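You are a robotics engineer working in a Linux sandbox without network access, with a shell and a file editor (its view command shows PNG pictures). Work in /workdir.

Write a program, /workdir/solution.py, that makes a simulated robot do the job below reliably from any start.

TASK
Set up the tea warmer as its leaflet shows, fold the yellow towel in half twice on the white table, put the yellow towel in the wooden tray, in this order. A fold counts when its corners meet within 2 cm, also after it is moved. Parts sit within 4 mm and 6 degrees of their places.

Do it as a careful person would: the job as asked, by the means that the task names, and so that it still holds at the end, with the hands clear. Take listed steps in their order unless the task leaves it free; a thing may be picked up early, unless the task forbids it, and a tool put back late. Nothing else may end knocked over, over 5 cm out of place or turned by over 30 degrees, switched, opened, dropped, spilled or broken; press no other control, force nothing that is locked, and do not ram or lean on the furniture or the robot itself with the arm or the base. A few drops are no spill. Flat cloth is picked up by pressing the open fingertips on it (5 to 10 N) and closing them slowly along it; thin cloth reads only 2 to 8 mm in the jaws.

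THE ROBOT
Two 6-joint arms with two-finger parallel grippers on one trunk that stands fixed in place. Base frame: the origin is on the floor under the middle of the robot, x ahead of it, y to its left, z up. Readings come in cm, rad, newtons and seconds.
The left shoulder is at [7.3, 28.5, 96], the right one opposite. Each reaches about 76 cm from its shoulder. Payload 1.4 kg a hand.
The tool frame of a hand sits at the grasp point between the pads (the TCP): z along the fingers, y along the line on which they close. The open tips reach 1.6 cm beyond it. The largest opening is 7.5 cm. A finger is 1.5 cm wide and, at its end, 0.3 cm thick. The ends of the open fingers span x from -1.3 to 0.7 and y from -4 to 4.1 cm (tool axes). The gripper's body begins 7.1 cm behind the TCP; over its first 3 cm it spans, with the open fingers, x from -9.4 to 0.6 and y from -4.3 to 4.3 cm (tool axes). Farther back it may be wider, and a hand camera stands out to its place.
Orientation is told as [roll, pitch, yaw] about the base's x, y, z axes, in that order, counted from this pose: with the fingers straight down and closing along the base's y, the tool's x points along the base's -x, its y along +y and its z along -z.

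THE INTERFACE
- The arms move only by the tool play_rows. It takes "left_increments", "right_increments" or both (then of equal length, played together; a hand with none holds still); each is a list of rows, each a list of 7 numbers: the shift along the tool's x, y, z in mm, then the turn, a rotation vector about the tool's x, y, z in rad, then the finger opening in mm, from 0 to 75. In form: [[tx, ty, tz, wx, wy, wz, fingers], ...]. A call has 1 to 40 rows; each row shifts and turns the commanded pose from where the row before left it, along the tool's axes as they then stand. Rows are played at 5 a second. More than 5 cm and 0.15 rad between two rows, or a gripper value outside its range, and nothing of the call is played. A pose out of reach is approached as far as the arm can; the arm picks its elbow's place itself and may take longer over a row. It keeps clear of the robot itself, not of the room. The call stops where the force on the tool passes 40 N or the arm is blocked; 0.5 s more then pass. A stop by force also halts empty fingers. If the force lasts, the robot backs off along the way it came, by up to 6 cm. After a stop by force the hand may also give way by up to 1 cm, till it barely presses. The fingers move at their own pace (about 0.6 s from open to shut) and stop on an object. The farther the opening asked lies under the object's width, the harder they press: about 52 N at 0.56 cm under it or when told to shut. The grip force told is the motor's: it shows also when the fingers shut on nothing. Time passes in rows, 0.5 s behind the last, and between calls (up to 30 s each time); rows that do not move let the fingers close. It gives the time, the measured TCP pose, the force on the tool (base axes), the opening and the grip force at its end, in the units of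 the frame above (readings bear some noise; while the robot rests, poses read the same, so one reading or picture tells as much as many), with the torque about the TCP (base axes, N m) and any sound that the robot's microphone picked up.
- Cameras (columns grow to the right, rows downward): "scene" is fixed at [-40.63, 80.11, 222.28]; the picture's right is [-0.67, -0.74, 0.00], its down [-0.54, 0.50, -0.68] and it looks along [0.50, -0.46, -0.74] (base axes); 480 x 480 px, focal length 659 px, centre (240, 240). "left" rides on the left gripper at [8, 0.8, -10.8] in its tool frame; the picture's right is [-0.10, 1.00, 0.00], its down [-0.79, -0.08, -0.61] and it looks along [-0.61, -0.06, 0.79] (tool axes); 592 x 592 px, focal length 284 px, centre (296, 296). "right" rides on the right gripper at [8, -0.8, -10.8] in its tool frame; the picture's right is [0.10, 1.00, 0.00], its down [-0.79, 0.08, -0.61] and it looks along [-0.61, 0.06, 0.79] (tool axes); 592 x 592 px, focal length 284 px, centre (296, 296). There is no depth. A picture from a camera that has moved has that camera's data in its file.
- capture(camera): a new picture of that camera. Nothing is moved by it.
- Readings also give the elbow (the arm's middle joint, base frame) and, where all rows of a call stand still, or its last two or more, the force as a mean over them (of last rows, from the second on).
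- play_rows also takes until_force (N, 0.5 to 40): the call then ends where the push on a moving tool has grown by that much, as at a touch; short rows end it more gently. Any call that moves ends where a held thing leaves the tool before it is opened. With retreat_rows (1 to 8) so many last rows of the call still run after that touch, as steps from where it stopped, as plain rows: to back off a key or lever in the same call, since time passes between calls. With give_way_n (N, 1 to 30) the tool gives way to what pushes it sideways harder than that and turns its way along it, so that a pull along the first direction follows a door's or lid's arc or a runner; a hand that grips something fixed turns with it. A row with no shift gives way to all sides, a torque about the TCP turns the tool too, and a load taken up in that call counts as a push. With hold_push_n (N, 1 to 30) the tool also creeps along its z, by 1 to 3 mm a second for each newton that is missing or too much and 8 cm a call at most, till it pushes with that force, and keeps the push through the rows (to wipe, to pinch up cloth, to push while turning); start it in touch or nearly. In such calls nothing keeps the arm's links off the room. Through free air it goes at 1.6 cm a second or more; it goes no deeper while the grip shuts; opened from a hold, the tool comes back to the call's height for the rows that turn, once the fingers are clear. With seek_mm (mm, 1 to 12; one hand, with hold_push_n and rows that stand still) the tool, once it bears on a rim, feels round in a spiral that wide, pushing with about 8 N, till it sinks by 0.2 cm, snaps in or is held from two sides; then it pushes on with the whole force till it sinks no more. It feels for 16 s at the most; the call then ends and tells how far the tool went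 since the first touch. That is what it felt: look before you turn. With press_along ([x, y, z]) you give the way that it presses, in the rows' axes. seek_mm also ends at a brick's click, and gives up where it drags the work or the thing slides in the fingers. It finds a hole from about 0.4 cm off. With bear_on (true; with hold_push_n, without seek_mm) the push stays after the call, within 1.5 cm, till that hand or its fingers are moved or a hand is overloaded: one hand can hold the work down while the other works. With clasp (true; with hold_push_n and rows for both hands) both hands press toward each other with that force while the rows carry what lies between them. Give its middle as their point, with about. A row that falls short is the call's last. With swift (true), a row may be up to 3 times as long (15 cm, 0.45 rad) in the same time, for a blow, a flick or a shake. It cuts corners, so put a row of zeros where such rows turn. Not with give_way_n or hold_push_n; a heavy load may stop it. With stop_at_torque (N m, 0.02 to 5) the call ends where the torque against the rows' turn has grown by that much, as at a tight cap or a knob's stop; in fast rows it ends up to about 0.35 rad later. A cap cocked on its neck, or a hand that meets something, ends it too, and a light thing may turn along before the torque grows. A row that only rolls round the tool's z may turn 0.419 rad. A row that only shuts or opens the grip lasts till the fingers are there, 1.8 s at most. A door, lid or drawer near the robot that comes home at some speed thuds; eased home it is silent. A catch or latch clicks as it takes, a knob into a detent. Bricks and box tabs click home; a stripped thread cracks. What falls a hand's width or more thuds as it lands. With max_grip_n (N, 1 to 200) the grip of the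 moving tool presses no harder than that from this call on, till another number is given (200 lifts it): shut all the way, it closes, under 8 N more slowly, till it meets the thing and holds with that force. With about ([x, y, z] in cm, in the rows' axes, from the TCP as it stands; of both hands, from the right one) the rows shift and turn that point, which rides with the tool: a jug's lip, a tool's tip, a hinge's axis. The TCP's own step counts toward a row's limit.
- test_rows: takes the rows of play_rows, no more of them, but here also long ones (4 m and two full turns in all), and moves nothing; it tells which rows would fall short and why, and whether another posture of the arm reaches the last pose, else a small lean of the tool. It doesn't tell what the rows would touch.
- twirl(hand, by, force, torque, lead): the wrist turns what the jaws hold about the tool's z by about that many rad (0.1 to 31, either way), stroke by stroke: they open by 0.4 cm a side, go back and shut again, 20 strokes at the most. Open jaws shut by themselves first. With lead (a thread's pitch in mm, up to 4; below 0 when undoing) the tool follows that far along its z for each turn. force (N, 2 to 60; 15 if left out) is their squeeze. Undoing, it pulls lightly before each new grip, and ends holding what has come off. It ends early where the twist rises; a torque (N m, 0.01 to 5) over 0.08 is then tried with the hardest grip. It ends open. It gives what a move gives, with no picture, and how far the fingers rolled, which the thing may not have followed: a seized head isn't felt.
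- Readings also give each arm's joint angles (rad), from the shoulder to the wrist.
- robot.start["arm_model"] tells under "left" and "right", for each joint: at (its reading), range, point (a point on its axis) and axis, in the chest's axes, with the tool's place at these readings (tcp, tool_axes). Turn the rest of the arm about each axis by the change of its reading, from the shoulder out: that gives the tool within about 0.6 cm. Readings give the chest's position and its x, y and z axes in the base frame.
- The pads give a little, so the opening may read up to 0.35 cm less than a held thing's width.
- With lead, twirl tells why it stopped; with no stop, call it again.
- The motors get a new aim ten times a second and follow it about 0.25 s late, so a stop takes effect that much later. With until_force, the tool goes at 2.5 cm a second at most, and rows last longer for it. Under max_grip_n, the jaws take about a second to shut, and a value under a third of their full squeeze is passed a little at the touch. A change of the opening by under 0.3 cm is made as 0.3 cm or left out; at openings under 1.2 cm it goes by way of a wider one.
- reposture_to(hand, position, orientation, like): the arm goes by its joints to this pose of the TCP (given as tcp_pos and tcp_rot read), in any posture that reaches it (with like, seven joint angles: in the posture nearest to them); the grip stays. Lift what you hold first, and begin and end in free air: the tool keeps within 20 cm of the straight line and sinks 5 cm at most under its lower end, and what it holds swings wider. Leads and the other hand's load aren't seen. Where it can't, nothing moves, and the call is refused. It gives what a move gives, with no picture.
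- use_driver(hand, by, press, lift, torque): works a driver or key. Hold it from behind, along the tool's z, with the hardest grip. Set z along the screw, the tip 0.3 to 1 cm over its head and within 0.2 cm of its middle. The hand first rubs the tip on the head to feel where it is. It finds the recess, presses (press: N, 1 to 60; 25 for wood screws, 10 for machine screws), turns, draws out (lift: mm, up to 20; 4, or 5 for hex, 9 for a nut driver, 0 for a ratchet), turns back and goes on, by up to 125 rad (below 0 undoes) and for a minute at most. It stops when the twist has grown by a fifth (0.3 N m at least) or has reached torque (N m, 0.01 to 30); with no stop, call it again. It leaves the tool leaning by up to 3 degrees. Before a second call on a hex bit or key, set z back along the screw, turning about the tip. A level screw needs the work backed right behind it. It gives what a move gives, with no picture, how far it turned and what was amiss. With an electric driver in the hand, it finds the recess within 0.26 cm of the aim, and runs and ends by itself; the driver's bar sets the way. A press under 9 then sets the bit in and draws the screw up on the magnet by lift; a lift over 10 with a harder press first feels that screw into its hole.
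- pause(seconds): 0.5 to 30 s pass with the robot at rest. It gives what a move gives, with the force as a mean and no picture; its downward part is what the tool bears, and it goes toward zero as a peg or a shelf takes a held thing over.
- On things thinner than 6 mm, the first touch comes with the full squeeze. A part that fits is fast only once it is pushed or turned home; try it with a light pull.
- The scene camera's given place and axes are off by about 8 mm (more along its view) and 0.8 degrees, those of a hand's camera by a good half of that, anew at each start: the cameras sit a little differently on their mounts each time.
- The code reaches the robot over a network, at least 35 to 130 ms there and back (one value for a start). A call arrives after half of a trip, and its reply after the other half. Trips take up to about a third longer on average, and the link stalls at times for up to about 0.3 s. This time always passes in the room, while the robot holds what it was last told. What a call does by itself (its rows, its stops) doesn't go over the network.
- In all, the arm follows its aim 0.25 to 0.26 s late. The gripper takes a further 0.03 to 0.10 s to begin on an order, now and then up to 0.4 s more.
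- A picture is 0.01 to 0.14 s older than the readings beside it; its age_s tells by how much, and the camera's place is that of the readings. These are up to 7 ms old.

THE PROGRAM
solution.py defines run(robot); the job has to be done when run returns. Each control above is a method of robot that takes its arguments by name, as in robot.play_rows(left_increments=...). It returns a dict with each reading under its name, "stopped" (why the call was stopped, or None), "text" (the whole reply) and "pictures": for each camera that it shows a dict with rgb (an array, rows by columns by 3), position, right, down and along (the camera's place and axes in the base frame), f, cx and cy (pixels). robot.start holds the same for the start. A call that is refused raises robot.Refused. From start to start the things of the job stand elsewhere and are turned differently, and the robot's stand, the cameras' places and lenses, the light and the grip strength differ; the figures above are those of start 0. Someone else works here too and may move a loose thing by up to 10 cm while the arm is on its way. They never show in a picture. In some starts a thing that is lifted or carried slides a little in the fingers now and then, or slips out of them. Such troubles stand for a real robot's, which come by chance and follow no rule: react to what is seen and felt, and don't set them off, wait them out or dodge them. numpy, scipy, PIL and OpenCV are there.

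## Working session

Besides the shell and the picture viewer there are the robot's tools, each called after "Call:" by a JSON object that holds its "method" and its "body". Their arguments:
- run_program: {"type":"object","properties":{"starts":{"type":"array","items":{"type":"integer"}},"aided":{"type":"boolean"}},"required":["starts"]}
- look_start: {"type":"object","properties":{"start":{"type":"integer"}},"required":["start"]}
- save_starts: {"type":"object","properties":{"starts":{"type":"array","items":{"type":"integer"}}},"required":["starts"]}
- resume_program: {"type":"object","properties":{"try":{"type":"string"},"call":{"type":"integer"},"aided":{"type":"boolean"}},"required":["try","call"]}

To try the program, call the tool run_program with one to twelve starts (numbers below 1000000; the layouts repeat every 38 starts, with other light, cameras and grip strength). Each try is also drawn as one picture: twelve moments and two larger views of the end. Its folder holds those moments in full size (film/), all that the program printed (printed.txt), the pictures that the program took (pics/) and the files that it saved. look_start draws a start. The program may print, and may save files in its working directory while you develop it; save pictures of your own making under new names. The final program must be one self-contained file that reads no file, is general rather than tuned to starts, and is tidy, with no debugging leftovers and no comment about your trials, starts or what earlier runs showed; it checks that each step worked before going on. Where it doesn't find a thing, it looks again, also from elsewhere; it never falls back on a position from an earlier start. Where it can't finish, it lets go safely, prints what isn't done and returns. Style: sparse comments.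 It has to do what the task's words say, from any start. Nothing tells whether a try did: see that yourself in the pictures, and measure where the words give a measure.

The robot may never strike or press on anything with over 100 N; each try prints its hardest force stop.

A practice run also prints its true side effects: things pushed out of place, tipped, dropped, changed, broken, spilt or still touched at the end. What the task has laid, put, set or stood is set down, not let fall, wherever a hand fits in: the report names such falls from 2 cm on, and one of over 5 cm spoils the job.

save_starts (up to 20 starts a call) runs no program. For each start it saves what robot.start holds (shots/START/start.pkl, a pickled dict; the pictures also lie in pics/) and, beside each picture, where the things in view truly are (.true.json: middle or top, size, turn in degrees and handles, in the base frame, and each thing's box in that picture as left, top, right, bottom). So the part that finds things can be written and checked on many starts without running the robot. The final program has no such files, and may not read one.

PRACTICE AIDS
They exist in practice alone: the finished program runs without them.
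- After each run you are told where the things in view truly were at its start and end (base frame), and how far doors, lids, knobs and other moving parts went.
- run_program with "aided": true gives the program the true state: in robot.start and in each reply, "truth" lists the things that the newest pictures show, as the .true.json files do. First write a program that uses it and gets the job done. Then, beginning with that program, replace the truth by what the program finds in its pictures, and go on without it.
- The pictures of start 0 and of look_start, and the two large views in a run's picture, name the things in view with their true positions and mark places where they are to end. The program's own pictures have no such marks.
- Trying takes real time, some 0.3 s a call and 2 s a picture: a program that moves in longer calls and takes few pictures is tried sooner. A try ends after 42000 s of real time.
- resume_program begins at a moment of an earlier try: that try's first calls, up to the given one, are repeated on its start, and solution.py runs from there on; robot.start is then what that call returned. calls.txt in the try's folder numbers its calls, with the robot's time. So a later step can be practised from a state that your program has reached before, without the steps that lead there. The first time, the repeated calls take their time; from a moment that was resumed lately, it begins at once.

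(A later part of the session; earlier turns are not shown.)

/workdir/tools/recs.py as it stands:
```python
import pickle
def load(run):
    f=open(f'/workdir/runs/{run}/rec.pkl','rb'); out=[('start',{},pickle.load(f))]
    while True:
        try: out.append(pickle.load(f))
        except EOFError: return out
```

```bash
cd /workdir && awk '/== step ball/,/== step lid/' runs/015_start34/dev.txt | grep -v -E "capture|cand" | cut -c1-170 | tail -22; python - <<'E'
import sys; sys.path.insert(0,'tools')
from recs import load
R=load('015_start34'); last={}
for n,(name,k,r) in enumerate(R):
    for t in r.get('truth') or []:
        if t['name'] in('green teapot','steel infuser','blooming tea ball'):
            v=(tuple(t['centre']),t['yaw'],t['tilt'])
            if last.get(t['name'])!=v and 165<n<215: print(n,t['name'],v)
            last[t['name']]=v
E
```

```text
     met warme:0.89/28 grate:0.57/7 ball:1.00/56  
   at grip [-0.06  0.1   0.06]
  #180 t204 r n3 [45.06 -8.87 76.74] [ -1. -30. -11.] F [0.8, 0.6, 0.1] w 2.97 7.1 {'max_grip_n': 7}   1.9s
   gripped 2.97
     met warme:1.00/24 ball:1.00/33  
  #182 t205 r n4 [44.77 -9.02 78.25] [ -2. -29. -11.] F [1.5, -0.7, -0.9] w 2.97 6.5    1.3s
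     met warme:0.92/24 ball:1.00/33 lost ['grate']
  #184 t209 r n16 [ 58.66 -14.2   93.3 ] [ -1. -30.   9.] F [-0.5, 0.4, -0.2] w 2.97 6.7    3.2s
   travel right [ 58.81 -13.72  92.85] 10 height 92.8 miss [ 0.01 -0.   -0.57]
     met warme:0.86/42 grate:0.56/16 teapo:0.77/155 ball:1.00/33 infus:0.88/150  
  #186 t210 r n2 [ 58.47 -14.34  91.38] [ -1. -29.   9.] F [1.8, 0.6, 1.0] w 2.97 7.0    0.9s
     met warme:0.84/82 grate:0.65/23 teapo:0.78/169 ball:0.88/33 infus:0.92/106  
   hover [-0.17  0.    6.41  0.    0.49]
  #188 t214 r n7 [ 58.77 -14.24  90.08] [ -1. -30.   9.] F [0.0, 0.6, 0.2] w 2.97 7.0 {'until_force': 7}   2.4s
     met warme:0.83/88 grate:0.63/30 teapo:0.78/175 ball:0.84/32 infus:0.89/92  
  #190 t215 r n5 [ 58.64 -14.28  89.05] [ -1. -29.   9.] F [0.2, 1.0, -0.3] w 2.97 7.2 {'until_force': 7}   1.7s
     met warme:0.75/96 grate:0.58/38 teapo:0.71/177 ball:1.00/15 infus:0.84/79  
   down [0.04 0.05 4.11 0.   0.2 ] drop 4.5 None
  #192 t216 r n2 [ 58.66 -14.28  89.06] [ -1. -29.   9.] F [-0.2, 0.6, -0.1] w 3.63 0.1    1.5s
  #193 t218 r n6 [ 58.52 -14.42  94.21] [ -2. -29.   9.] F [-4.6, -1.7, -1.5] w 3.63 0.0    1.7s
TRUTH teali:-0.1,0.0,0.0 | grate:-0.1,0.0,-0.0 y0 | teapo:0.1,0.1,-0.0 y0 | ginge:3.1,-0.2,0.0 t180 | infus:-0.1,0.2,5.2 | ball:0.5,0.7,5.5 t31
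== step lid
167 green teapot ((59.0, -14.6, 83.8), -135.0, 0)
167 steel infuser ((59.1, -14.3, 85.4), -160.0, 0)
180 blooming tea ball ((45.4, -9.2, 76.0), -85.0, 3)
182 blooming tea ball ((45.1, -9.3, 77.4), -85.0, 3)
184 blooming tea ball ((59.0, -14.2, 92.6), -65.0, 3)
186 blooming tea ball ((58.8, -14.3, 90.6), -65.0, 3)
188 blooming tea ball ((59.1, -14.2, 89.4), -65.0, 3)
190 blooming tea ball ((59.0, -14.3, 88.4), -65.0, 3)
192 green teapot ((59.0, -14.5, 83.8), -135.0, 0)
192 steel infuser ((59.1, -14.3, 85.4), -161.0, 0)
192 blooming tea ball ((59.0, -14.3, 84.4), -65.0, 3)
193 steel infuser ((58.9, -14.3, 90.6), -161.0, 0)
193 blooming tea ball ((59.5, -13.8, 89.6), -65.0, 31)
194 green teapot ((52.8, -37.7, 78.4), 149.0, 180)
194 steel infuser ((48.5, -48.3, 76.9), 180.0, 84)
194 blooming tea ball ((51.7, -25.6, 1.6), -175.0, 112)
195 steel infuser ((48.4, -48.3, 76.9), -180.0, 84)
195 blooming tea ball ((51.7, -25.0, 1.6), -154.0, 94)
196 steel infuser ((48.3, -48.2, 76.9), -178.0, 84)
196 blooming tea ball ((51.8, -8.3, 1.6), 136.0, 130)
197 blooming tea ball ((51.8, -7.9, 1.6), 136.0, 139)
198 blooming tea ball ((51.8, -1.2, 1.6), -162.0, 44)
199 blooming tea ball ((51.8, -1.2, 1.6), -162.0, 45)
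```

```bash
cd /workdir && ls . src dev tools && wc -l src/*.py dev/*.py && cat tools/build.sh && cat src/a_core.py
```

```text
.:
__pycache__
dev
pics
runs
shots
solution.py
src
start0
tools
view

dev:
a1.pkl
a1.py
a2.pkl
a2.py
a3.pkl
a3.py
a4.py
acc.pkl
f1.py
f2.py
fit0.py
g1.py
lib0.py
nom.pkl
rec.py
t1.py
t2.py
t3.py
t4.py
x1.py
x2.py
x3.py
x4.py
x5.py
x_simple.py

src:
a_core.py
b_shapes.py
c_vision.py
d_motion.py
e_tea.py

tools:
build.sh
common.py
dv.py
mont.py
recs.py
sum.sh
  215 src/a_core.py
  180 src/b_shapes.py
  376 src/c_vision.py
  123 src/d_motion.py
  293 src/e_tea.py
    9 dev/a1.py
   13 dev/a2.py
   17 dev/a3.py
   29 dev/a4.py
   20 dev/f1.py
   42 dev/f2.py
  177 dev/fit0.py
   24 dev/g1.py
   34 dev/lib0.py
   52 dev/rec.py
   12 dev/t1.py
   28 dev/t2.py
   15 dev/t3.py
   23 dev/t4.py
   21 dev/x1.py
   10 dev/x2.py
   21 dev/x3.py
   22 dev/x4.py
   19 dev/x5.py
   28 dev/x_simple.py
 1803 total
#!/bin/sh
cd /workdir; cat src/*.py dev/rec.py dev/$1.py > solution.py; python -m pyflakes solution.py 2>/dev/null; python -m py_compile solution.py
"""Sets up the tea warmer, folds the towel twice and lays it in the tray. Lengths are in cm."""
from collections import namedtuple

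import cv2
import numpy as np
from scipy import ndimage
from scipy.interpolate import CubicSpline
from scipy.spatial import ConvexHull, cKDTree
from scipy.spatial.transform import Rotation as Rot

TABLE = 74.0  # the world frame is tied to the table top; the hand cameras find how far off the arms read it
UP = np.array([0.0, 0.0, 1.0])
DOWNWARD = np.diag([-1.0, 1.0, -1.0])
norm = np.linalg.norm


class Failed(Exception):
    pass


class Slipped(Exception):
    pass


# ---------------------------------------------------------------- poses

def pose(p, R=np.eye(3)):
    T = np.eye(4)
    T[:3, :3], T[:3, 3] = R, p
    return T


def turn(v):
    return Rot.from_rotvec(v).as_matrix()


def turn_of(R):
    return Rot.from_matrix(R).as_rotvec()


def apply(T, X):
    return np.asarray(X, float) @ T[:3, :3].T + T[:3, 3]


def inv(T):
    return pose(-T[:3, :3].T @ T[:3, 3], T[:3, :3].T)


def nudged(T, e):
    """T shifted by e[:3] and turned about its own origin by e[3:], in base axes."""
    return pose(T[:3, 3] + e[:3], turn(e[3:]) @ T[:3, :3])


def shifted(T, d):
    return pose(T[:3, 3] + d, T[:3, :3])


def gap(A, B):
    """The nudge that takes A to B."""
    return np.r_[B[:3, 3] - A[:3, 3], turn_of(B[:3, :3] @ A[:3, :3].T)]


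def raised(T, dz):
    return shifted(T, UP * dz)


def between(A, B, step=2.5):
    g = gap(A, B)
    n = int(max(norm(g[:3]) / step, norm(g[3:]) / 0.2)) + 1
    return [nudged(A, g * (i + 1) / n) for i in range(n)]


def aim(p, yaw=0.0, lean=0.0, roll=0.0):
    """Tool pose in degrees; lean tips the fingers away from the hand's camera."""
    return pose(p, Rot.from_euler('xyz', [roll, -lean, yaw], degrees=True).as_matrix() @ DOWNWARD)


def yaw_of(T):
    return np.degrees(np.arctan2(T[1, 0], T[0, 0]))


def hand_yaw(T):
    return np.degrees(np.arctan2(-T[0, 1], T[1, 1]))


def tilt_of(T):
    return np.degrees(np.arccos(min(1.0, T[2, 2])))


def wrap(angle, period=360.0):
    return (angle + period / 2) % period - period / 2


def heading(yaw):
    return np.array([np.cos(np.radians(yaw)), np.sin(np.radians(yaw)), 0.0])


def unit(v):
    return v / np.maximum(norm(v, axis=-1, keepdims=True), 1e-9)


# ---------------------------------------------------------------- arms

class Arm:
    """Kinematics of one arm, and a linear model of how far the tool lies from its reading."""

    MASSES = (1.0, 0.8, 0.4, 0.75)
    # Spread of: tool offset, joint offsets, joint sag per N m, base height, and what is left over at a posture.
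    SPREAD = np.r_[[0.25] * 3, np.radians([1.5, 1.5, 3.0]), np.radians([1.0, 1.5, 1.5, 1.5, 1.5, 3.0]),
                   np.radians([0.01, 0.2, 0.3, 0.7, 1.5, 1.5]), 0.7, [0.1] * 3, np.radians([0.3] * 3)]

    def __init__(self, start, side):
        model = start['arm_model'][side]
        self.side = side
        self.sign = 1.0 if side == 'left' else -1.0
        self.joints = [j for j, (low, high) in enumerate(model['range']) if high > low]
        chest = pose(start['chest position'], np.array(start['chest axes']).T)
        self.at = np.array(model['at'])[self.joints]
        self.low, self.high = np.array(model['range'])[self.joints].T
        self.axes = unit(np.array(model['axis'])[self.joints]) @ chest[:3, :3].T
        self.points = apply(chest, np.array(model['point'])[self.joints])
        self.tool = chest @ pose(model['tcp'], turn(turn_of(np.array(model['tool_axes']).T)))
        self.opening, self.held = 7.5, None
        self.load, self.load_at = 0.0, np.zeros(3)
        self.errors = np.zeros(len(self.SPREAD))
        self.mount = self.white = None
        self.read(start)

    def read(self, reply):
        side = self.side
        self.q = np.array(reply[side + '_joint angles'])[self.joints]
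        self.reading = pose(reply[side + '_tcp_pos'], Rot.from_euler('xyz', reply[side + '_tcp_rot']).as_matrix() @ DOWNWARD)
        self.force = np.array(reply[side + '_force'])
        self.width = reply[side + '_width']
        self.error_terms = self.sensitivity(self.q)

    @property
    def pose(self):
        return nudged(self.reading, self.error_terms @ self.errors)

    def persistence(self, q):
        """The share of the leftover error at the present posture that also holds at q."""
        return np.exp(-norm(q - self.q) / 0.5 - 0.02)

    def commands(self, poses):
        """The readings at which the tool truly has these poses."""
        postures = self.inverse([nudged(T, -self.error_terms @ self.errors) for T in poses])[0]
        return [nudged(T, -self.sensitivity(q) @ np.r_[self.errors[:-6], self.errors[-6:] * self.persistence(q)])
                for T, q in zip(poses, postures)]

    def room(self, poses):
        return self.inverse([nudged(T, -self.error_terms @ self.errors) for T in poses])[1]

    def bearing(self, p):
        x, y = p[:2] - self.points[0, :2]
        return np.degrees(np.arctan2(y, x))

    def within_reach(self, poses):
        """The poses, leant outward as far as the arm needs."""
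        poses = list(poses)
        for _ in range(8):
            short = np.flatnonzero(self.room(poses) < 0.04)
            for i in short:
                poses[i] = nudged(poses[i], np.r_[0, 0, 0, heading(self.bearing(poses[i][:3, 3]) - 90) * 0.08])
            if not len(short):
                break
        return poses

    def forward(self, q):
        n = len(q)
        R, t = np.tile(np.eye(3), (n, 1, 1)), np.zeros((n, 3))
        axes, points = np.zeros((n, 6, 3)), np.zeros((n, 6, 3))
        for j, (a, p) in enumerate(zip(self.axes, self.points)):
            axes[:, j], points[:, j] = R @ a, R @ p + t
            R = R @ turn(np.outer(q[:, j] - self.at[j], a))
            t = points[:, j] - R @ p
        tcp = R @ self.tool[:3, 3] + t
        jacobian = np.concatenate([np.cross(axes, tcp[:, None] - points), axes], 2).transpose(0, 2, 1)
        return tcp, R @ self.tool[:3, :3], jacobian, axes, points

    def inverse(self, poses):
        """Joint angles for the poses, and the room (rad) left to the limits; negative when out of reach."""
        T = np.array(poses)
        offset = T[:, :2, 3] - self.points[0, :2]
        q = np.tile([0.0, 0.5, 1.4, 0.9, 1.57, 0.0], (len(T), 1))
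        q[:, 0] = np.arctan2(offset[:, 1], offset[:, 0]) * self.axes[0, 2]
        weight = np.repeat([0.1, 1.0], 3)
        for _ in range(22):
            tcp, R, J = self.forward(q)[:3]
            e = np.c_[T[:, :3, 3] - tcp, turn_of(T[:, :3, :3] @ R.transpose(0, 2, 1))] * weight
            J = J * weight[:, None]
            Jt = J.transpose(0, 2, 1)
            step = np.linalg.solve(Jt @ J + 0.003 * np.eye(6), Jt @ e[..., None])[..., 0]
            step /= np.maximum(1.0, abs(step).max(1, keepdims=True) / 0.4)
            q = np.clip(q + step, self.low - [0, 0, -0.1, 0.5, 0, 1.2], self.high + [0, 0, 0, 0.5, 0, 1.2])
        room = np.minimum(q - self.low - [0, 0, 0.2, 0, 0.3, 0], self.high - q - [0, 0, 0, 0, 0.3, 0]).min(1)
        return q, np.where(norm(e, axis=1) < 0.01, room, -1.0)

    def sensitivity(self, q):
        """Nudge of the true tool pose per unit of each error term."""
        tcp, R, J, axes, points = (v[0] for v in self.forward(q[None]))
        weights = zip(self.MASSES + (self.load,), (*points[2:5], points[5] + 4 * R[:, 2], tcp + R @ self.load_at), (2, 3, 4, 6, 6))
        torque = sum(m * 0.098 * (axes * np.cross(UP, x - points)).sum(1) * (np.arange(6) < k) for m, x, k in weights)
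        return np.c_[np.kron(np.eye(2), R), J, J * torque, np.eye(6)[:, 2], np.eye(6)]


def rows_between(start, stops, openings, counts):
    rows = []
    for stop, opening, n in zip(stops, openings, counts):
        R, step = start[:3, :3], gap(start, stop) / n
        for _ in range(n):
            rows.append([*map(float, R.T @ step[:3] * 10), *map(float, R.T @ step[3:]), float(opening * 10)])
            R = turn(step[3:]) @ R
        start = stop
    return rows
```

```bash
cd /workdir && cat src/b_shapes.py && cat src/c_vision.py
```

```text
# ---------------------------------------------------------------- shapes

GRAIN = 0.12
GREEN, YELLOW, DARK = np.array([[-1.6, 1.6, 0.0], [0.5, 0.5, -1.0], [-0.33, -0.34, -0.33]])
EITHER = -DARK  # a step in brightness, whichever way


def around(n):
    a = np.linspace(0, 2 * np.pi, n)
    return np.c_[np.cos(a), np.sin(a), 0 * a]


def traced(outline):
    """Points and outward normals along a counter-clockwise polyline."""
    points, normals = [], []
    for a, b in zip(np.array(outline[:-1], float), np.array(outline[1:], float)):
        n = int(norm(b - a) / GRAIN) + 2
        points.append(np.linspace(a, b, n))
        normals.append(np.tile(unit((b - a)[::-1] * [1, -1]), (n, 1)))
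    return np.vstack(points), np.vstack(normals)


def lathe(profile):
    """A surface is a grid of points with a grid of normals."""
    points, normals = traced(profile)
    u = around(int(6.3 * points[:, 0].max() / GRAIN))
    return [v[:, :1, None] * u + v[:, 1:, None] * UP for v in (points, normals)]


def tube(path):
    """A round tube through points (x, z, radius)."""
    path = np.array(path, float)
    length = np.r_[0, np.cumsum(norm(np.diff(path[:, :2], axis=0), axis=1))]
    x, z, r = CubicSpline(length, path)(np.arange(0, length[-1], GRAIN)).T
    across = unit(np.c_[-np.gradient(z), 0 * x, np.gradient(x)])
    u = around(48)
    normals = across[:, None] * u[:, :1] + u[:, 1:2] * [0, 1, 0]
    return np.c_[x, 0 * x, z][:, None] + normals * r[:, None, None], normals


def bar(yaw, start, end, half, height):
    points, normals = traced([(half, 0), (half, height), (-half, height), (-half, 0), (half, 0), (half, 0.01)])
    along = np.arange(start, end, GRAIN)[:, None, None] * heading(yaw)
    points, normals = (v[:, :1] * heading(yaw + 90) + v[:, 1:] * UP for v in (points, normals))
    return points + along, normals + 0 * along


def tray_wall(yaw, distance, half):
    points, normals = traced([(-0.6, 0), (0, 0), (0, 2.5), (-0.6, 2.5), (-0.6, 0.5)])
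    along = np.arange(-half, half, GRAIN)[:, None, None] * heading(yaw + 90) + distance * heading(yaw)
    points, normals = (v[:, :1] * heading(yaw) + v[:, 1:] * UP for v in (points, normals))
    return points + along, normals + 0 * along


def ring(r, z, channel):
    """A mark is rows of point, tangent, outward direction and the colour channel that is higher inside."""
    u = around(int(6.3 * r / GRAIN))
    return np.c_[u * r + z * UP, np.cross(UP, u), u, np.tile(channel, (len(u), 1))]


def stroke(a, b, outward, channel):
    points = np.linspace(a, b, int(norm(b - a) / GRAIN) + 2)
    return np.c_[points, np.tile(np.r_[unit(b - a), outward, channel], (len(points), 1))]


class Thing:
    """A rigid part. Its pose is that of its bottom centre, in the world or in the hand that holds it."""

    def __init__(self, name, colour, outlined, plain=(), marks=(), symmetry=0, cut=None):
        self.name, self.colour, self.outlined, self.symmetry = name, colour, outlined, symmetry
        self.cut = cut or (lambda X, margin: np.zeros(len(X), bool))
        self.marks = np.vstack([np.zeros((0, 12)), *marks])
        cloud = np.vstack([points.reshape(-1, 3) for points, _ in (*outlined, *plain)])
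        self.cloud = thinned(cloud[~self.cut(cloud, 0.0)], 0.1)
        self.radius, self.height = norm(self.cloud[:, :2], axis=1).max(), self.cloud[:, 2].max()
        self.tree = cKDTree(thinned(self.cloud, 0.2))
        self.pose, self.holder = None, None

    @property
    def place(self):
        return self.pose if self.holder is None else self.holder.pose @ self.pose

    def edges(self, eye, surfaces=None):
        """Rows of point, normal across the line of sight, and colour channel (zero on an outline)."""
        rows = []
        for points, normals in self.outlined[:surfaces]:
            facing = np.einsum('ijk,ijk->ij', normals, eye - points)
            for a, b in ((np.s_[:-1], np.s_[1:]), (np.s_[:, :-1], np.s_[:, 1:])):
                flips = facing[a] * facing[b] < 0
                w = (facing[a][flips] / (facing[a][flips] - facing[b][flips]))[:, None]
                p, n = (v[a][flips] * (1 - w) + v[b][flips] * w for v in (points, normals))
                rows.append(np.c_[p, unit(n), 0 * p][~self.cut(p, 0.3)])
        p, tangent, outward, channel = np.split(self.marks, 4, axis=1)
        n = unit(np.cross(tangent, eye - p))
        rows.append(np.c_[p, n * np.sign((n * outward).sum(1))[:, None], channel])
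        return np.vstack(rows)


def thinned(cloud, size):
    return cloud[np.unique(np.round(cloud / size).astype(np.int64) @ [1, 1 << 12, 1 << 24], return_index=True)[1]]


def all_things():
    def notches(X, margin):
        glossy_side = (abs(X[:, 2] - 2.5) < 2.1) & (margin > 0)
        return glossy_side | (abs(X[:, :2]).min(1) < 0.52 + margin) & (X[:, 2] > 4.2) & (norm(X[:, :2], axis=1) > 5)

    def underside(X, margin):
        return (X[:, 2] < 2.0) & (margin > 0)

    def joints(X, margin):
        return (abs(X[:, :2]).min(1) < 0.4 + margin) & (abs(norm(X[:, :2], axis=1) - 2.4) < margin)

    def tray_corners(X, margin):
        return (abs(X[:, :2]) > np.array([13.5, 10.5]) - 6 * margin).all(1)

    quarters = [(heading(yaw), heading(yaw + 90)) for yaw in (0, 90, 180, 270)]
    rim = ring(5.59, 5.0, DARK)
    notch_sides = [stroke(u * 5.68 + v * s * 0.52 + 5 * UP, u * 6.04 + v * s * 0.52 + 5 * UP, v * s, EITHER)
                   for u, v in quarters for s in (1, -1)]
    ball = [(1.6 * np.sin(a), 1.6 * (1 - np.cos(a))) for a in np.linspace(0, np.pi, 17)]
    things = [
        Thing('warmer', 'green', [lathe([(0, 0), (5.9, 0), (6.19, 0.25), (6.2, 4.8), (6.13, 5), (5.59, 5)])],
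              [lathe([(5.59, 5), (5.59, 0.6), (2.36, 0.6), (2.36, 1), (2.11, 1), (2.11, 0.6), (0, 0.6)])],
              [rim[~notches(rim[:, :3], 0.3)], *notch_sides], 90, notches),
        Thing('grate', 'black', [lathe([(1.6, 0), (2.32, 0), (2.32, 1.15), (1.6, 1.15), (1.6, 0), (1.61, 0)]),
                                 *(bar(yaw, 2.3, 6.6, 0.385, 1.15) for yaw in (0, 90, 180, 270))], (), (), 90, joints),
        Thing('teapot', 'green',
              [lathe([(0, 0), (3.66, 0), (5.0, 1), (5.62, 2), (5.76, 3), (5.75, 4), (5.64, 5), (5.32, 6), (4.67, 7),
                      (3.56, 8), (3.15, 8.2), (3.28, 8.3), (3.28, 8.8), (2.94, 8.8)]),
               tube([(4.9, 6.9, 0.55), (7.6, 7.1, 0.55), (8.7, 6.4, 0.55), (9.0, 5, 0.55), (8.7, 3.7, 0.55),
                     (7.9, 3.1, 0.55), (5.8, 2.4, 0.55)]),
               tube([(-5.5, 3.5, 1.02), (-7.3, 5.1, 0.8), (-8.1, 7, 0.6), (-8.95, 8.3, 0.47)])],
              [lathe([(2.94, 8.8), (2.94, 8)]), lathe([(3.5, 0.5), (0, 0.5)])], [ring(2.94, 8.8, DARK)], 360, underside),
        Thing('lid', 'green',
              [lathe([(2.2, 0.8), (3.29, 0.8), (3.29, 1.0), (2.0, 1.85), (0.65, 2.4)]),
               lathe([(0.65, 2.4), (0.65, 2.65), (1.12, 2.95), (1.12, 3.35), (0.6, 3.8), (0, 3.8)])],
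              [lathe([(0, 0), (2.2, 0), (2.2, 0.8)])]),
        Thing('tealight', 'yellow', [], [lathe([(0, 0), (1.9, 0), (1.9, 1.6), (0, 1.6)])], [ring(1.82, 1.56, YELLOW)]),
        Thing('ball', 'olive', [lathe(ball)]),
        Thing('ginger', 'yellow', [lathe([(0, 0), (0.9, 0), (1.07, 0.5), (1.06, 1.1), (0.88, 1.6), (0, 1.6)])]),
        Thing('infuser', 'grey', [],
              [lathe([(0, 0), (2.63, 0), (2.63, 5.8), (3.2, 5.8), (3.2, 6), (2.53, 6), (2.53, 0.15), (0, 0.15)])],
              [ring(2.53, 6, DARK), ring(3.19, 6, EITHER)]),
        Thing('tray', 'brown', [tray_wall(yaw, *sizes) for yaw, sizes in zip((0, 90, 180, 270), [(13.5, 10.5), (10.5, 13.5)] * 2)],
              [(block((-13, -10, 0.5), (13, 10, 0.5), 0.15), None)], (), 180, tray_corners),
        Thing('dish', 'white', [], [lathe([(0, 0), (1.8, 0), (3.0, 1.1), (1.5, 0.4), (0, 0.4)])]),
    ]
    return {thing.name: thing for thing in things}


# One finger, in the tool frame: x, distance outward from the gripping face, z.
FINGER_OUTLINE = np.array([[0.74, 2.38, -5.2], [0.69, 0.76, -1.2], [0.68, 0.28, 1.55], [0.59, 0.01, 1.52],
                           [-0.7, -0.02, 1.26], [-4.86, 0.22, -3.5]])


def finger_cloud(step):
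    rows = []
    for z in np.arange(1.55, -7.2, -step):
        far = np.interp(z, [-7.2, -3.5, 1.26, 1.55], [-8.0, -4.86, -0.7, 0.55])
        thick = np.interp(z, [-7.2, -5.2, -1.2, 1.55], [2.8, 2.38, 0.76, 0.28])
        for x in np.linspace(0.7, far, int((0.7 - far) / step) + 2):
            rows += [(x, t, z) for t in np.linspace(0, thick, int(thick / step) + 2)]
    return np.array(rows)


def block(low, high, step=0.8):
    axes = [np.linspace(a, b, int((b - a) / step) + 2) for a, b in zip(low, high)]
    grid = np.stack(np.meshgrid(*axes), -1).reshape(-1, 3)
    return grid[(np.isclose(grid, low) | np.isclose(grid, high)).any(1)]


FINGER, COARSE_FINGER = finger_cloud(0.15), finger_cloud(0.5)
HAND_BODY = np.vstack([block((-9.4, -4.6, -10.5), (0.6, 4.6, -7.1), 1.2), block((0.6, -2.6, -14.5), (10.6, 2.6, -9.0), 1.2)])


def both_fingers(finger, opening):
    return np.vstack([(finger + [0, opening / 2, 0]) * [1, s, 1] for s in (1, -1)])


# ---------------------------------------------------------------- pictures

HAND = 15  # label of the fingers in a rendering; parts are numbered from 1
CLEAR_ROWS = 385  # below this row a hand camera sees its own gripper


def ramp(v, low, high):
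    return np.clip((v - low) / (high - low), 0, 1)


class View:
    """A white-balanced picture with the pose of its camera."""

    def __init__(self, picture, white):
        self.rgb = picture['rgb']
        self.f, self.centre = picture['f'], np.array([picture['cx'], picture['cy']])
        self.pose = pose(picture['position'], turn(turn_of(np.c_[picture['right'], picture['down'], picture['along']])))
        image = cv2.GaussianBlur(self.rgb.astype(np.float32), (0, 0), 0.7)
        pixels = image[:CLEAR_ROWS:3, ::3].reshape(-1, 3) + 1
        if white is None:
            white = np.median(image[470:560, 230:370], axis=(0, 1))
        for spread in (0.2, 0.1, 0.06):
            ratio = pixels / white
            level = ratio.mean(1)
            neutral = np.ptp(ratio, axis=1) < spread * level
            neutral &= level > 0.65 * np.percentile(level, 90)
            if neutral.sum() > 300:
                white = np.median(pixels[neutral], axis=0)
        self.white = white
        self.image = image / white.astype(np.float32)
        self.likeness = {}

    def project(self, X):
        Y = (X - self.pose[:3, 3]) @ self.pose[:3, :3]
        return Y[..., :2] / np.maximum(Y[..., 2:], 0.5) * self.f + self.centre, Y[..., 2]

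    def on_plane(self, pixels, z):
        rays = np.insert((np.asarray(pixels) - self.centre) / self.f, 2, 1.0, axis=-1) @ self.pose[:3, :3].T
        return self.pose[:3, 3] + rays * (z - self.pose[2, 3]) / np.minimum(rays[..., 2:], -0.05)

    def like(self, colour):
        """How much each pixel looks like the colour, from 0 to 1."""
        if not self.likeness:
            r, g, b = cv2.split(cv2.GaussianBlur(self.image, (0, 0), 1.0))
            level = (r + g + b) / 3
            green, yellow = (g - r) / (level + 0.1), ((r + g) / 2 - b) / (level + 0.1)
            neutral = ramp(green, 0.18, 0.08) * ramp(yellow, 0.25, 0.12)
            ground = cv2.blur(cv2.dilate(cv2.medianBlur(level, 5), np.ones((15, 15))), (15, 15))
            self.likeness = {
                'green': ramp(green, 0.08, 0.2) * ramp(yellow - green, 0.25, 0.1),
                'yellow': ramp(yellow, 0.12, 0.3) * ramp(green, 0.05, -0.02),
                'olive': ramp(yellow, 0.15, 0.3) * ramp(green, -0.06, 0.0) * ramp(yellow - green, 0.05, 0.2) * ramp(level, 0.7, 0.55),
                'brown': ramp(-green, 0.2, 0.35) * ramp(level, 0.75, 0.6),
                'table': ramp(np.hypot(green, yellow), 0.11, 0.07) * ramp(level, 0.25, 0.4),
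                'black': ramp(level, 0.6, 0.4) * neutral,
                'grey': ramp(level / ground, 0.92, 0.72) * neutral * ramp(level, 0.15, 0.3),
            }
        return self.likeness[colour]


def lookup(image, pixels, outside=0):
    """Nearest values of a half-size or full-size map of the picture."""
    at = np.floor(pixels * (image.shape[1] / 592)).astype(int)
    inside = (at >= 0).all(-1) & (at[..., 0] < image.shape[1]) & (at[..., 1] < image.shape[0])
    return np.where(inside, image[at[..., 1] * inside, at[..., 0] * inside], outside)


def render(view, clouds):
    """Half-size depth and label maps of labelled point clouds."""
    key = np.full((CLEAR_ROWS // 2, 296), 1e7, np.float32)
    for label, cloud in clouds:
        u, depth = view.project(cloud)
        keep = (depth > 2) & (u >= 0).all(1) & (u[:, 0] < 592) & (u[:, 1] < CLEAR_ROWS - 1)
        u = (u[keep] / 2).astype(int)
        np.minimum.at(key.ravel(), u[:, 1] * 296 + u[:, 0], (np.round(depth[keep] * 50) * 16 + label).astype(np.float32))
    key = cv2.erode(key, np.ones((3, 3))).astype(int)
    return key // 16 / 50, key % 16


def edge_offsets(image, pixels, normals, channels, reach):
    """Where along each normal its channel drops most sharply, and by how much."""
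    s = np.arange(-np.ceil(reach.max()) - 2, np.ceil(reach.max()) + 2.1, 0.5)
    at = (pixels[:, None] + s[:, None] * normals[:, None] - 0.5).astype(np.float32)
    values = cv2.remap(image, at[..., 0], at[..., 1], cv2.INTER_LINEAR, borderMode=cv2.BORDER_REPLICATE)
    values = (values * channels[:, None]).sum(2)
    drop, s = values[:, :-4] - values[:, 4:], s[2:-2]
    drop = np.where((channels > 0).all(1, keepdims=True), abs(drop), drop)
    near = s / reach[:, None]
    i, j = np.arange(len(drop)), (drop * np.exp(-0.5 * near ** 2) * (abs(near) <= 1)).argmax(1)
    for _ in range(3):
        j = np.clip(j, 1, len(s) - 2)
        j = np.clip(j + (drop[i, j + 1] > drop[i, j]) - (drop[i, j - 1] > drop[i, j]), 1, len(s) - 2)
    a, b, c = drop[i, j - 1], drop[i, j], drop[i, j + 1]
    return s[j] + 0.5 * np.clip(0.5 * (a - c) / np.minimum(a - 2 * b + c, -1e-6), -1, 1), b


def image_normals(view, X, N):
    """Pixels, unit normals in the picture, and pixels per cm of shift, for edge points X with normals N."""
    u, depth = view.project(X)
    n = (N @ view.pose[:3, :3])[:, :2]
    return u, unit(n), N * (view.f / np.maximum(depth, 0.5) / np.maximum(norm(n, axis=1), 1e-3))[:, None]


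def camera_mount(view, reading, opening):
    """The camera's pose in the frame of the fingers, fitted to their outline in a picture of the empty hand."""
    sides = []
    for s in (1, -1):
        corners = (FINGER_OUTLINE + [0, opening / 2, 0]) * [1, s, 1]
        for a, b, n in zip(corners, corners[1:], (12, 12, 2, 4, 22)):
            sides += [np.r_[a + (b - a) * t, (b - a) * s] for t in 0.05 + 0.9 * (np.arange(n) + 0.5) / n]
    X, tangents = np.split(np.array(sides), 2, axis=1)
    nominal = view.pose = inv(reading) @ view.pose
    prior = np.repeat([0.35, 0.005], 3) ** -2.0
    for reach in (24, 18, 14, 10, 6, 4, 3, 2, 2):
        N = unit(np.cross(tangents, X - view.pose[:3, 3]))
        u, n, a = image_normals(view, X, N * np.sign(N[0, 1]))
        image = np.log(view.image + 0.25) if reach > 4 else view.image * 1.6
        e, strength = edge_offsets(image, u, n, np.tile(DARK, (len(X), 1)), np.full(len(X), reach))
        w = (strength > 0.1) / (1 + (e / max(0.5, reach / 2.5)) ** 2) ** 2 / 0.09
        J = -np.c_[a, np.cross(X - view.pose[:3, 3], a)]
        step = np.linalg.solve(J.T @ (J * w[:, None]) + np.diag(prior), J.T @ (w * e) + prior * gap(view.pose, nominal))
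        view.pose = nudged(view.pose, step)
    return view.pose, np.mean((abs(e) < 0.8) & (strength > 0.1))


# ---------------------------------------------------------------- what is where

OUTLINE_CHANNEL = {'green': GREEN, 'yellow': YELLOW, 'black': DARK, 'grey': DARK, 'olive': np.array([-0.3, 0.0, -0.7]),
                   'brown': np.array([0.4, -0.5, -0.5])}
ON_TABLE = (0.5, 0.5, 0.02, 0.002, 0.002, 0.04)


class World:
    """One Kalman filter over the arms' errors and the parts' poses, fed by edges in the hand cameras' pictures."""

    def __init__(self, arms):
        self.arms = arms
        self.things = all_things()
        self.slots, size = {}, 0
        for item, n in [(arm, len(Arm.SPREAD)) for arm in arms] + [(thing, 6) for thing in self.things.values()]:
            self.slots[item], size = slice(size, size + n), size + n
        self.cov = np.eye(size)
        for arm in arms:
            self.forget(arm, Arm.SPREAD)

    def forget(self, item, spread):
        slot = self.slots[item]
        self.cov[slot], self.cov[:, slot] = 0, 0
        self.cov[slot, slot] = np.diag(np.square(spread))

    def loosen(self, thing, amount):
        """Allows for a shift on its base, or for a slide and a swing between the fingers."""
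        if thing.holder is None:
            ways = np.diag([1, 1, 0, 0, 0, 0.1 * bool(thing.symmetry)])
        else:
            ways = np.diag([1, 0.2, 1, 0.04, 0.14, 0.04]) * ([1, 1, 1, 0, 0, 0] if thing.name == 'ball' else 1)
            ways[4, :3] = np.cross(ways[4, 3:], thing.pose[:3, 3])
        self.cov[self.slots[thing], self.slots[thing]] += ways.T @ ways * amount ** 2

    def arm_moved(self, arm, before):
        local = slice(self.slots[arm].stop - 6, self.slots[arm].stop)
        keep = arm.persistence(before)
        arm.errors[-6:] *= keep
        self.cov[local] *= keep
        self.cov[:, local] *= keep
        self.cov[local, local] += np.diag((1 - keep ** 2) * Arm.SPREAD[-6:] ** 2)

    def put(self, thing, T, spread, holder=None):
        thing.pose, thing.holder = T if holder is None else inv(holder.pose) @ T, holder
        self.forget(thing, spread)

    def known(self):
        return [thing for thing in self.things.values() if thing.pose is not None]

    def clearance(self, poses, opening, skip=(), held=None, fingers=COARSE_FINGER):
        """For each pose of a hand, how far it and what it holds stay from the parts."""
        clouds = [both_fingers(fingers, opening), HAND_BODY] + ([apply(held.pose, held.tree.data[::5])] if held else [])
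        slack = np.concatenate([np.full(len(cloud), s) for cloud, s in zip(clouds, (0.1, 0.6, 0.2))])
        T = np.array(poses)
        X = np.vstack(clouds) @ T[:, :3, :3].transpose(0, 2, 1) + T[:, None, :3, 3]
        room = np.where(slack > 0.5, X[..., 2] - TABLE - 1, 3.0)
        for thing in self.known():
            if thing.holder is None and thing not in skip:
                Y = apply(inv(thing.pose), X)
                near = (Y[..., 2] < thing.height + 3) & (norm(Y[..., :2], axis=2) < thing.radius + 3)
                distance = thing.tree.query(Y[near], distance_upper_bound=3.6)[0]
                room[near] = np.minimum(room[near], distance - np.broadcast_to(slack, near.shape)[near])
        return room.min(1)

    def snapshot(self):
        return self.cov.copy(), [arm.errors.copy() for arm in self.arms], [thing.pose for thing in self.things.values()]

    def restore(self, snapshot):
        self.cov = snapshot[0].copy()
        for arm, errors in zip(self.arms, snapshot[1]):
            arm.errors = errors.copy()
        for thing, T in zip(self.things.values(), snapshot[2]):
            thing.pose = T

    def correct(self, x):
        for arm in self.arms:
            arm.errors = arm.errors + x[self.slots[arm]]
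        for thing in self.known():
            thing.pose = nudged(thing.pose, x[self.slots[thing]])

    def rendering(self, view, arm, things):
        view.pose = arm.pose @ arm.mount
        labels = list(self.things.values())
        clouds = [(labels.index(thing) + 1, apply(thing.place, thing.cloud)) for thing in things]
        return render(view, clouds + [(HAND, apply(arm.pose, both_fingers(FINGER, arm.width)))])

    def visible_edges(self, view, arm, things):
        depths, labels = self.rendering(view, arm, self.known())
        colours = np.array(['table'] + [thing.colour for thing in self.things.values()] + ['hand'] * HAND)
        near_hand = cv2.dilate((labels == HAND).astype(np.uint8), np.ones((3, 3)))
        found = {}
        for thing in things:
            T = thing.place
            E = thing.edges(apply(inv(T), view.pose[:3, 3]))
            X = apply(T, E[:, :3])
            u, n, _ = image_normals(view, X, E[:, 3:6] @ T[:3, :3].T)
            depth = view.project(X)[1]
            outline = ~E[:, 6:].any(1)
            behind, within = colours[lookup(labels, u + 6 * n)], lookup(labels, u - 2 * n)
            ok = (u > 5).all(1) & (u[:, 0] < 587) & (depth > 3) & (lookup(near_hand, u, 1) == 0)
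            ok &= (within == list(self.things).index(thing.name) + 1) & (lookup(depths, u) > depth - np.where(outline, 3.0, 1.0))
            ok &= ~outline | ((behind != thing.colour) & (behind != 'hand') & (lookup(depths, u + 6 * n) > depth - 0.5))
            E[outline, 6:] = OUTLINE_CHANNEL.get(thing.colour, 0)
            if thing.colour in ('black', 'grey'):
                E[outline & (behind == 'green'), 6:] = -GREEN
            if ok.sum() >= 12:
                first = np.unique(np.c_[u[ok] // 4, outline[ok]], axis=0, return_index=True)[1]
                found[thing] = E[ok][first]
        return found

    def fit(self, view, arm, things):
        """Updates the filter from one picture. Gives, for each part in view, the share of its edges that were met."""
        prior, x = np.linalg.inv(self.cov), np.zeros(len(self.cov))
        for stage, widest in enumerate((28, 18, 11, 7, 4, 3, 2, 2)):
            view.pose = arm.pose @ arm.mount
            if stage in (0, 2, 4):
                edges = self.visible_edges(view, arm, things)
            info, pull, met = prior.copy(), -prior @ x, {}
            for thing, E in edges.items():
                T = thing.place
                X = apply(T, E[:, :3])
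                u, n, a = image_normals(view, X, E[:, 3:6] @ T[:3, :3].T)
                J = np.zeros((len(E), len(x)))
                J[:, self.slots[thing]] = np.c_[a, np.cross(X - T[:3, 3], a)]
                if thing.holder is arm:
                    J[:, self.slots[thing]] = J[:, self.slots[thing]] @ np.kron(np.eye(2), arm.pose[:3, :3])
                else:
                    J[:, self.slots[arm]] = -np.c_[a, np.cross(X - arm.pose[:3, 3], a)] @ arm.error_terms
                reach = np.clip(3 * np.sqrt(((J @ self.cov) * J).sum(1)) + 2, 2, widest)
                e, strength = edge_offsets(view.image, u, n, E[:, 6:], reach)
                noise = np.hypot(0.35, 0.025 * norm(a, axis=1))
                w = ramp(strength, 0.025, 0.1) / (1 + (e / np.maximum(1.3 * noise, reach / 3)) ** 2) ** 2
                w *= min(1, 40 / len(E)) / noise ** 2
                info += J.T @ (J * w[:, None])
                pull += J.T @ (w * e)
                met[thing] = np.mean((strength > 0.04) & (abs(e) < 0.6 + 1.5 * noise))
            step = np.linalg.solve(info, pull)
            x += step
            self.correct(step)
        self.cov = np.linalg.inv(info)
        self.cov = (self.cov + self.cov.T) / 2
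        view.pose = arm.pose @ arm.mount
        view.edges = edges
        return met

    def match(self, view, thing, E, origins, free):
        """Colour contrast across the edges E for each origin, scaled down where they are hidden."""
        steps = (-0.9, 0.5) if thing.colour in ('green', 'brown') and len(origins) > 1 else (-0.3, 0.3)
        inner, outer = (view.project(origins[:, None] + E[:, :3] + s * E[:, 3:6])[0] for s in steps)
        seen = lookup(free, inner) & lookup(free, outer)
        like = view.like(thing.colour)
        contrast = ((lookup(like, inner) - lookup(like, outer)) * seen).sum(1)
        score = contrast / np.maximum(seen.sum(1), 0.75 * len(E))
        if thing.colour == 'yellow':
            halo = view.project(origins[:, None] + around(17) * (thing.radius + 1.3) + UP)[0]
            seen = lookup(free, halo)
            score *= ramp((lookup(view.like('table'), halo) * seen).sum(1) / np.maximum(seen.sum(1), 1), 0.35, 0.65)
        return score

    def candidates(self, view, arm, thing, z, low, high):
        others = [other for other in self.known() if other is not thing and other.name != 'dish']
        free = self.rendering(view, arm, others)[1] == 0
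        grid = np.stack(np.meshgrid(*[np.arange(-3.8, 4, 0.4)] * 2, [0.0]), -1).reshape(-1, 3)
        tiles = np.stack(np.meshgrid(*(np.arange(a + 4, b + 3.9, 8) for a, b in zip(low, high)), [z]), -1).reshape(-1, 3)
        origins, scores = [tiles[:1]], [0]
        for tile in tiles[(abs(view.project(tiles)[0] - [296, 190]) < [380, 270]).all(1)]:
            E = thing.edges(view.pose[:3, 3] - tile, 1 if thing.symmetry in (90, 360) else None)
            E = E[~E[:, 6:].any(1)] if thing.outlined else E[~(E[:, 6:] > 0).all(1)]
            E = E[outermost(E, view.pose[:3, 3] - tile)] if thing.colour != 'black' else E
            origins.append(tile + grid)
            scores.append(self.match(view, thing, E[::max(1, len(E) // 45)], origins[-1], free))
        origins, scores = np.vstack(origins), np.hstack(scores) * 1.0
        scores *= ((origins[:, :2] > low) & (origins[:, :2] < high)).all(1)
        for _ in range(3):
            best = scores.argmax()
            if scores[best] < 0.45:
                return
            yield origins[best], scores[best]
            scores[norm(origins - origins[best], axis=1) < 3] = 0

    def scan_yaw(self, view, arm, thing):
        """Turns a part about its axis to where its notches, arms or handle show best."""
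        free = self.rendering(view, arm, [])[1] == 0
        origin = thing.place[:3, 3]
        if thing.name == 'warmer':
            u = view.project(origin + around(721)[:-1, None] * np.linspace(5.72, 6.0, 4)[:, None] + 5 * UP)[0]
            at = (u - 0.5).astype(np.float32)
            rim = np.log(cv2.remap(view.image, at[..., 0], at[..., 1], cv2.INTER_LINEAR).mean(1) + 0.05)
            seen = ndimage.minimum_filter1d(lookup(free, u).all(1), 21, mode='wrap')
            odd = ramp(norm(rim - ndimage.median_filter(rim, (61, 1), mode='wrap'), axis=1), 0.05, 0.25) * seen
            window = 1.5 * (abs(np.arange(-30, 31)) <= 10) - 0.5
            scores = ndimage.convolve1d(odd, window / 42, mode='wrap').reshape(4, -1).sum(0)
            yaws = np.arange(180) / 2
        else:
            yaws, scores = np.arange(0, thing.symmetry, thing.symmetry / 90), []
            for yaw in yaws:
                R = turn(UP * np.radians(yaw))
                E = thing.edges((view.pose[:3, 3] - origin) @ R)
                E = E[norm(E[:, :2], axis=1) > (2.6 if thing.name == 'grate' else 6.0)][::3]
                scores.append(self.match(view, thing, np.c_[E[:, :3] @ R.T, E[:, 3:6] @ R.T], origin[None], free)[0])
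        return yaws[np.argmax(scores)], np.max(scores)

    def best_of(self, view, arm, thing, poses, keep=False):
        """Fits the part from each of the poses and takes the one whose edges are met best."""
        before, fits = self.snapshot(), []
        for T in ([None] if keep else []) + poses:
            self.restore(before)
            if T is not None:
                self.put(thing, T, ON_TABLE)
            share = self.fit(view, arm, self.known()).get(thing, 0)
            fits.append(((share - 0.7) * len(view.edges.get(thing, ())) + 8 * (T is None), share, self.snapshot()))
        _, share, state = max(fits, key=lambda fit: fit[0])
        self.restore(state)
        return share

    def turns(self, view, arm, thing):
        """The poses that a scan round the part's axis suggests."""
        yaw = self.scan_yaw(view, arm, thing)[0] if thing.name != 'tray' else 0.0
        return [pose(thing.pose[:3, 3], turn(UP * np.radians(yaw + flip))) for flip in range(0, thing.symmetry, 180)]

    def find(self, view, arm, thing, low, high, z=TABLE, needed=0.42):
        """Searches a rectangle for a part standing at height z and takes the best fit into the filter."""
        thing.pose, thing.holder = None, None
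        before, best = self.snapshot(), (needed, None)
        for origin, score in list(self.candidates(view, arm, thing, z, low, high)):
            if score < best[0]:
                break
            self.restore(before)
            poses = [pose(origin)]
            if thing.symmetry:
                self.put(thing, poses[0], ON_TABLE)
                if thing.colour == 'green':
                    self.fit(view, arm, self.known())
                poses = self.turns(view, arm, thing)
                self.restore(before)
            share = self.best_of(view, arm, thing, poses)
            log('     cand', thing.name, origin, round(score, 2), round(share, 2))
            if share ** 2 * score > best[0]:
                best = share ** 2 * score, self.snapshot()
        self.restore(best[1] or before)
        return best[1] is not None


def outermost(E, eye):
    """Which edges lie on the hull of the whole figure."""
    rays = E[:, :3] - eye
    rays = rays[:, :2] / rays[:, 2:]
    sides = ConvexHull(rays).equations
    return (rays @ sides[:, :2].T + sides[:, 2]).max(1) > -0.15 / eye[2]
```

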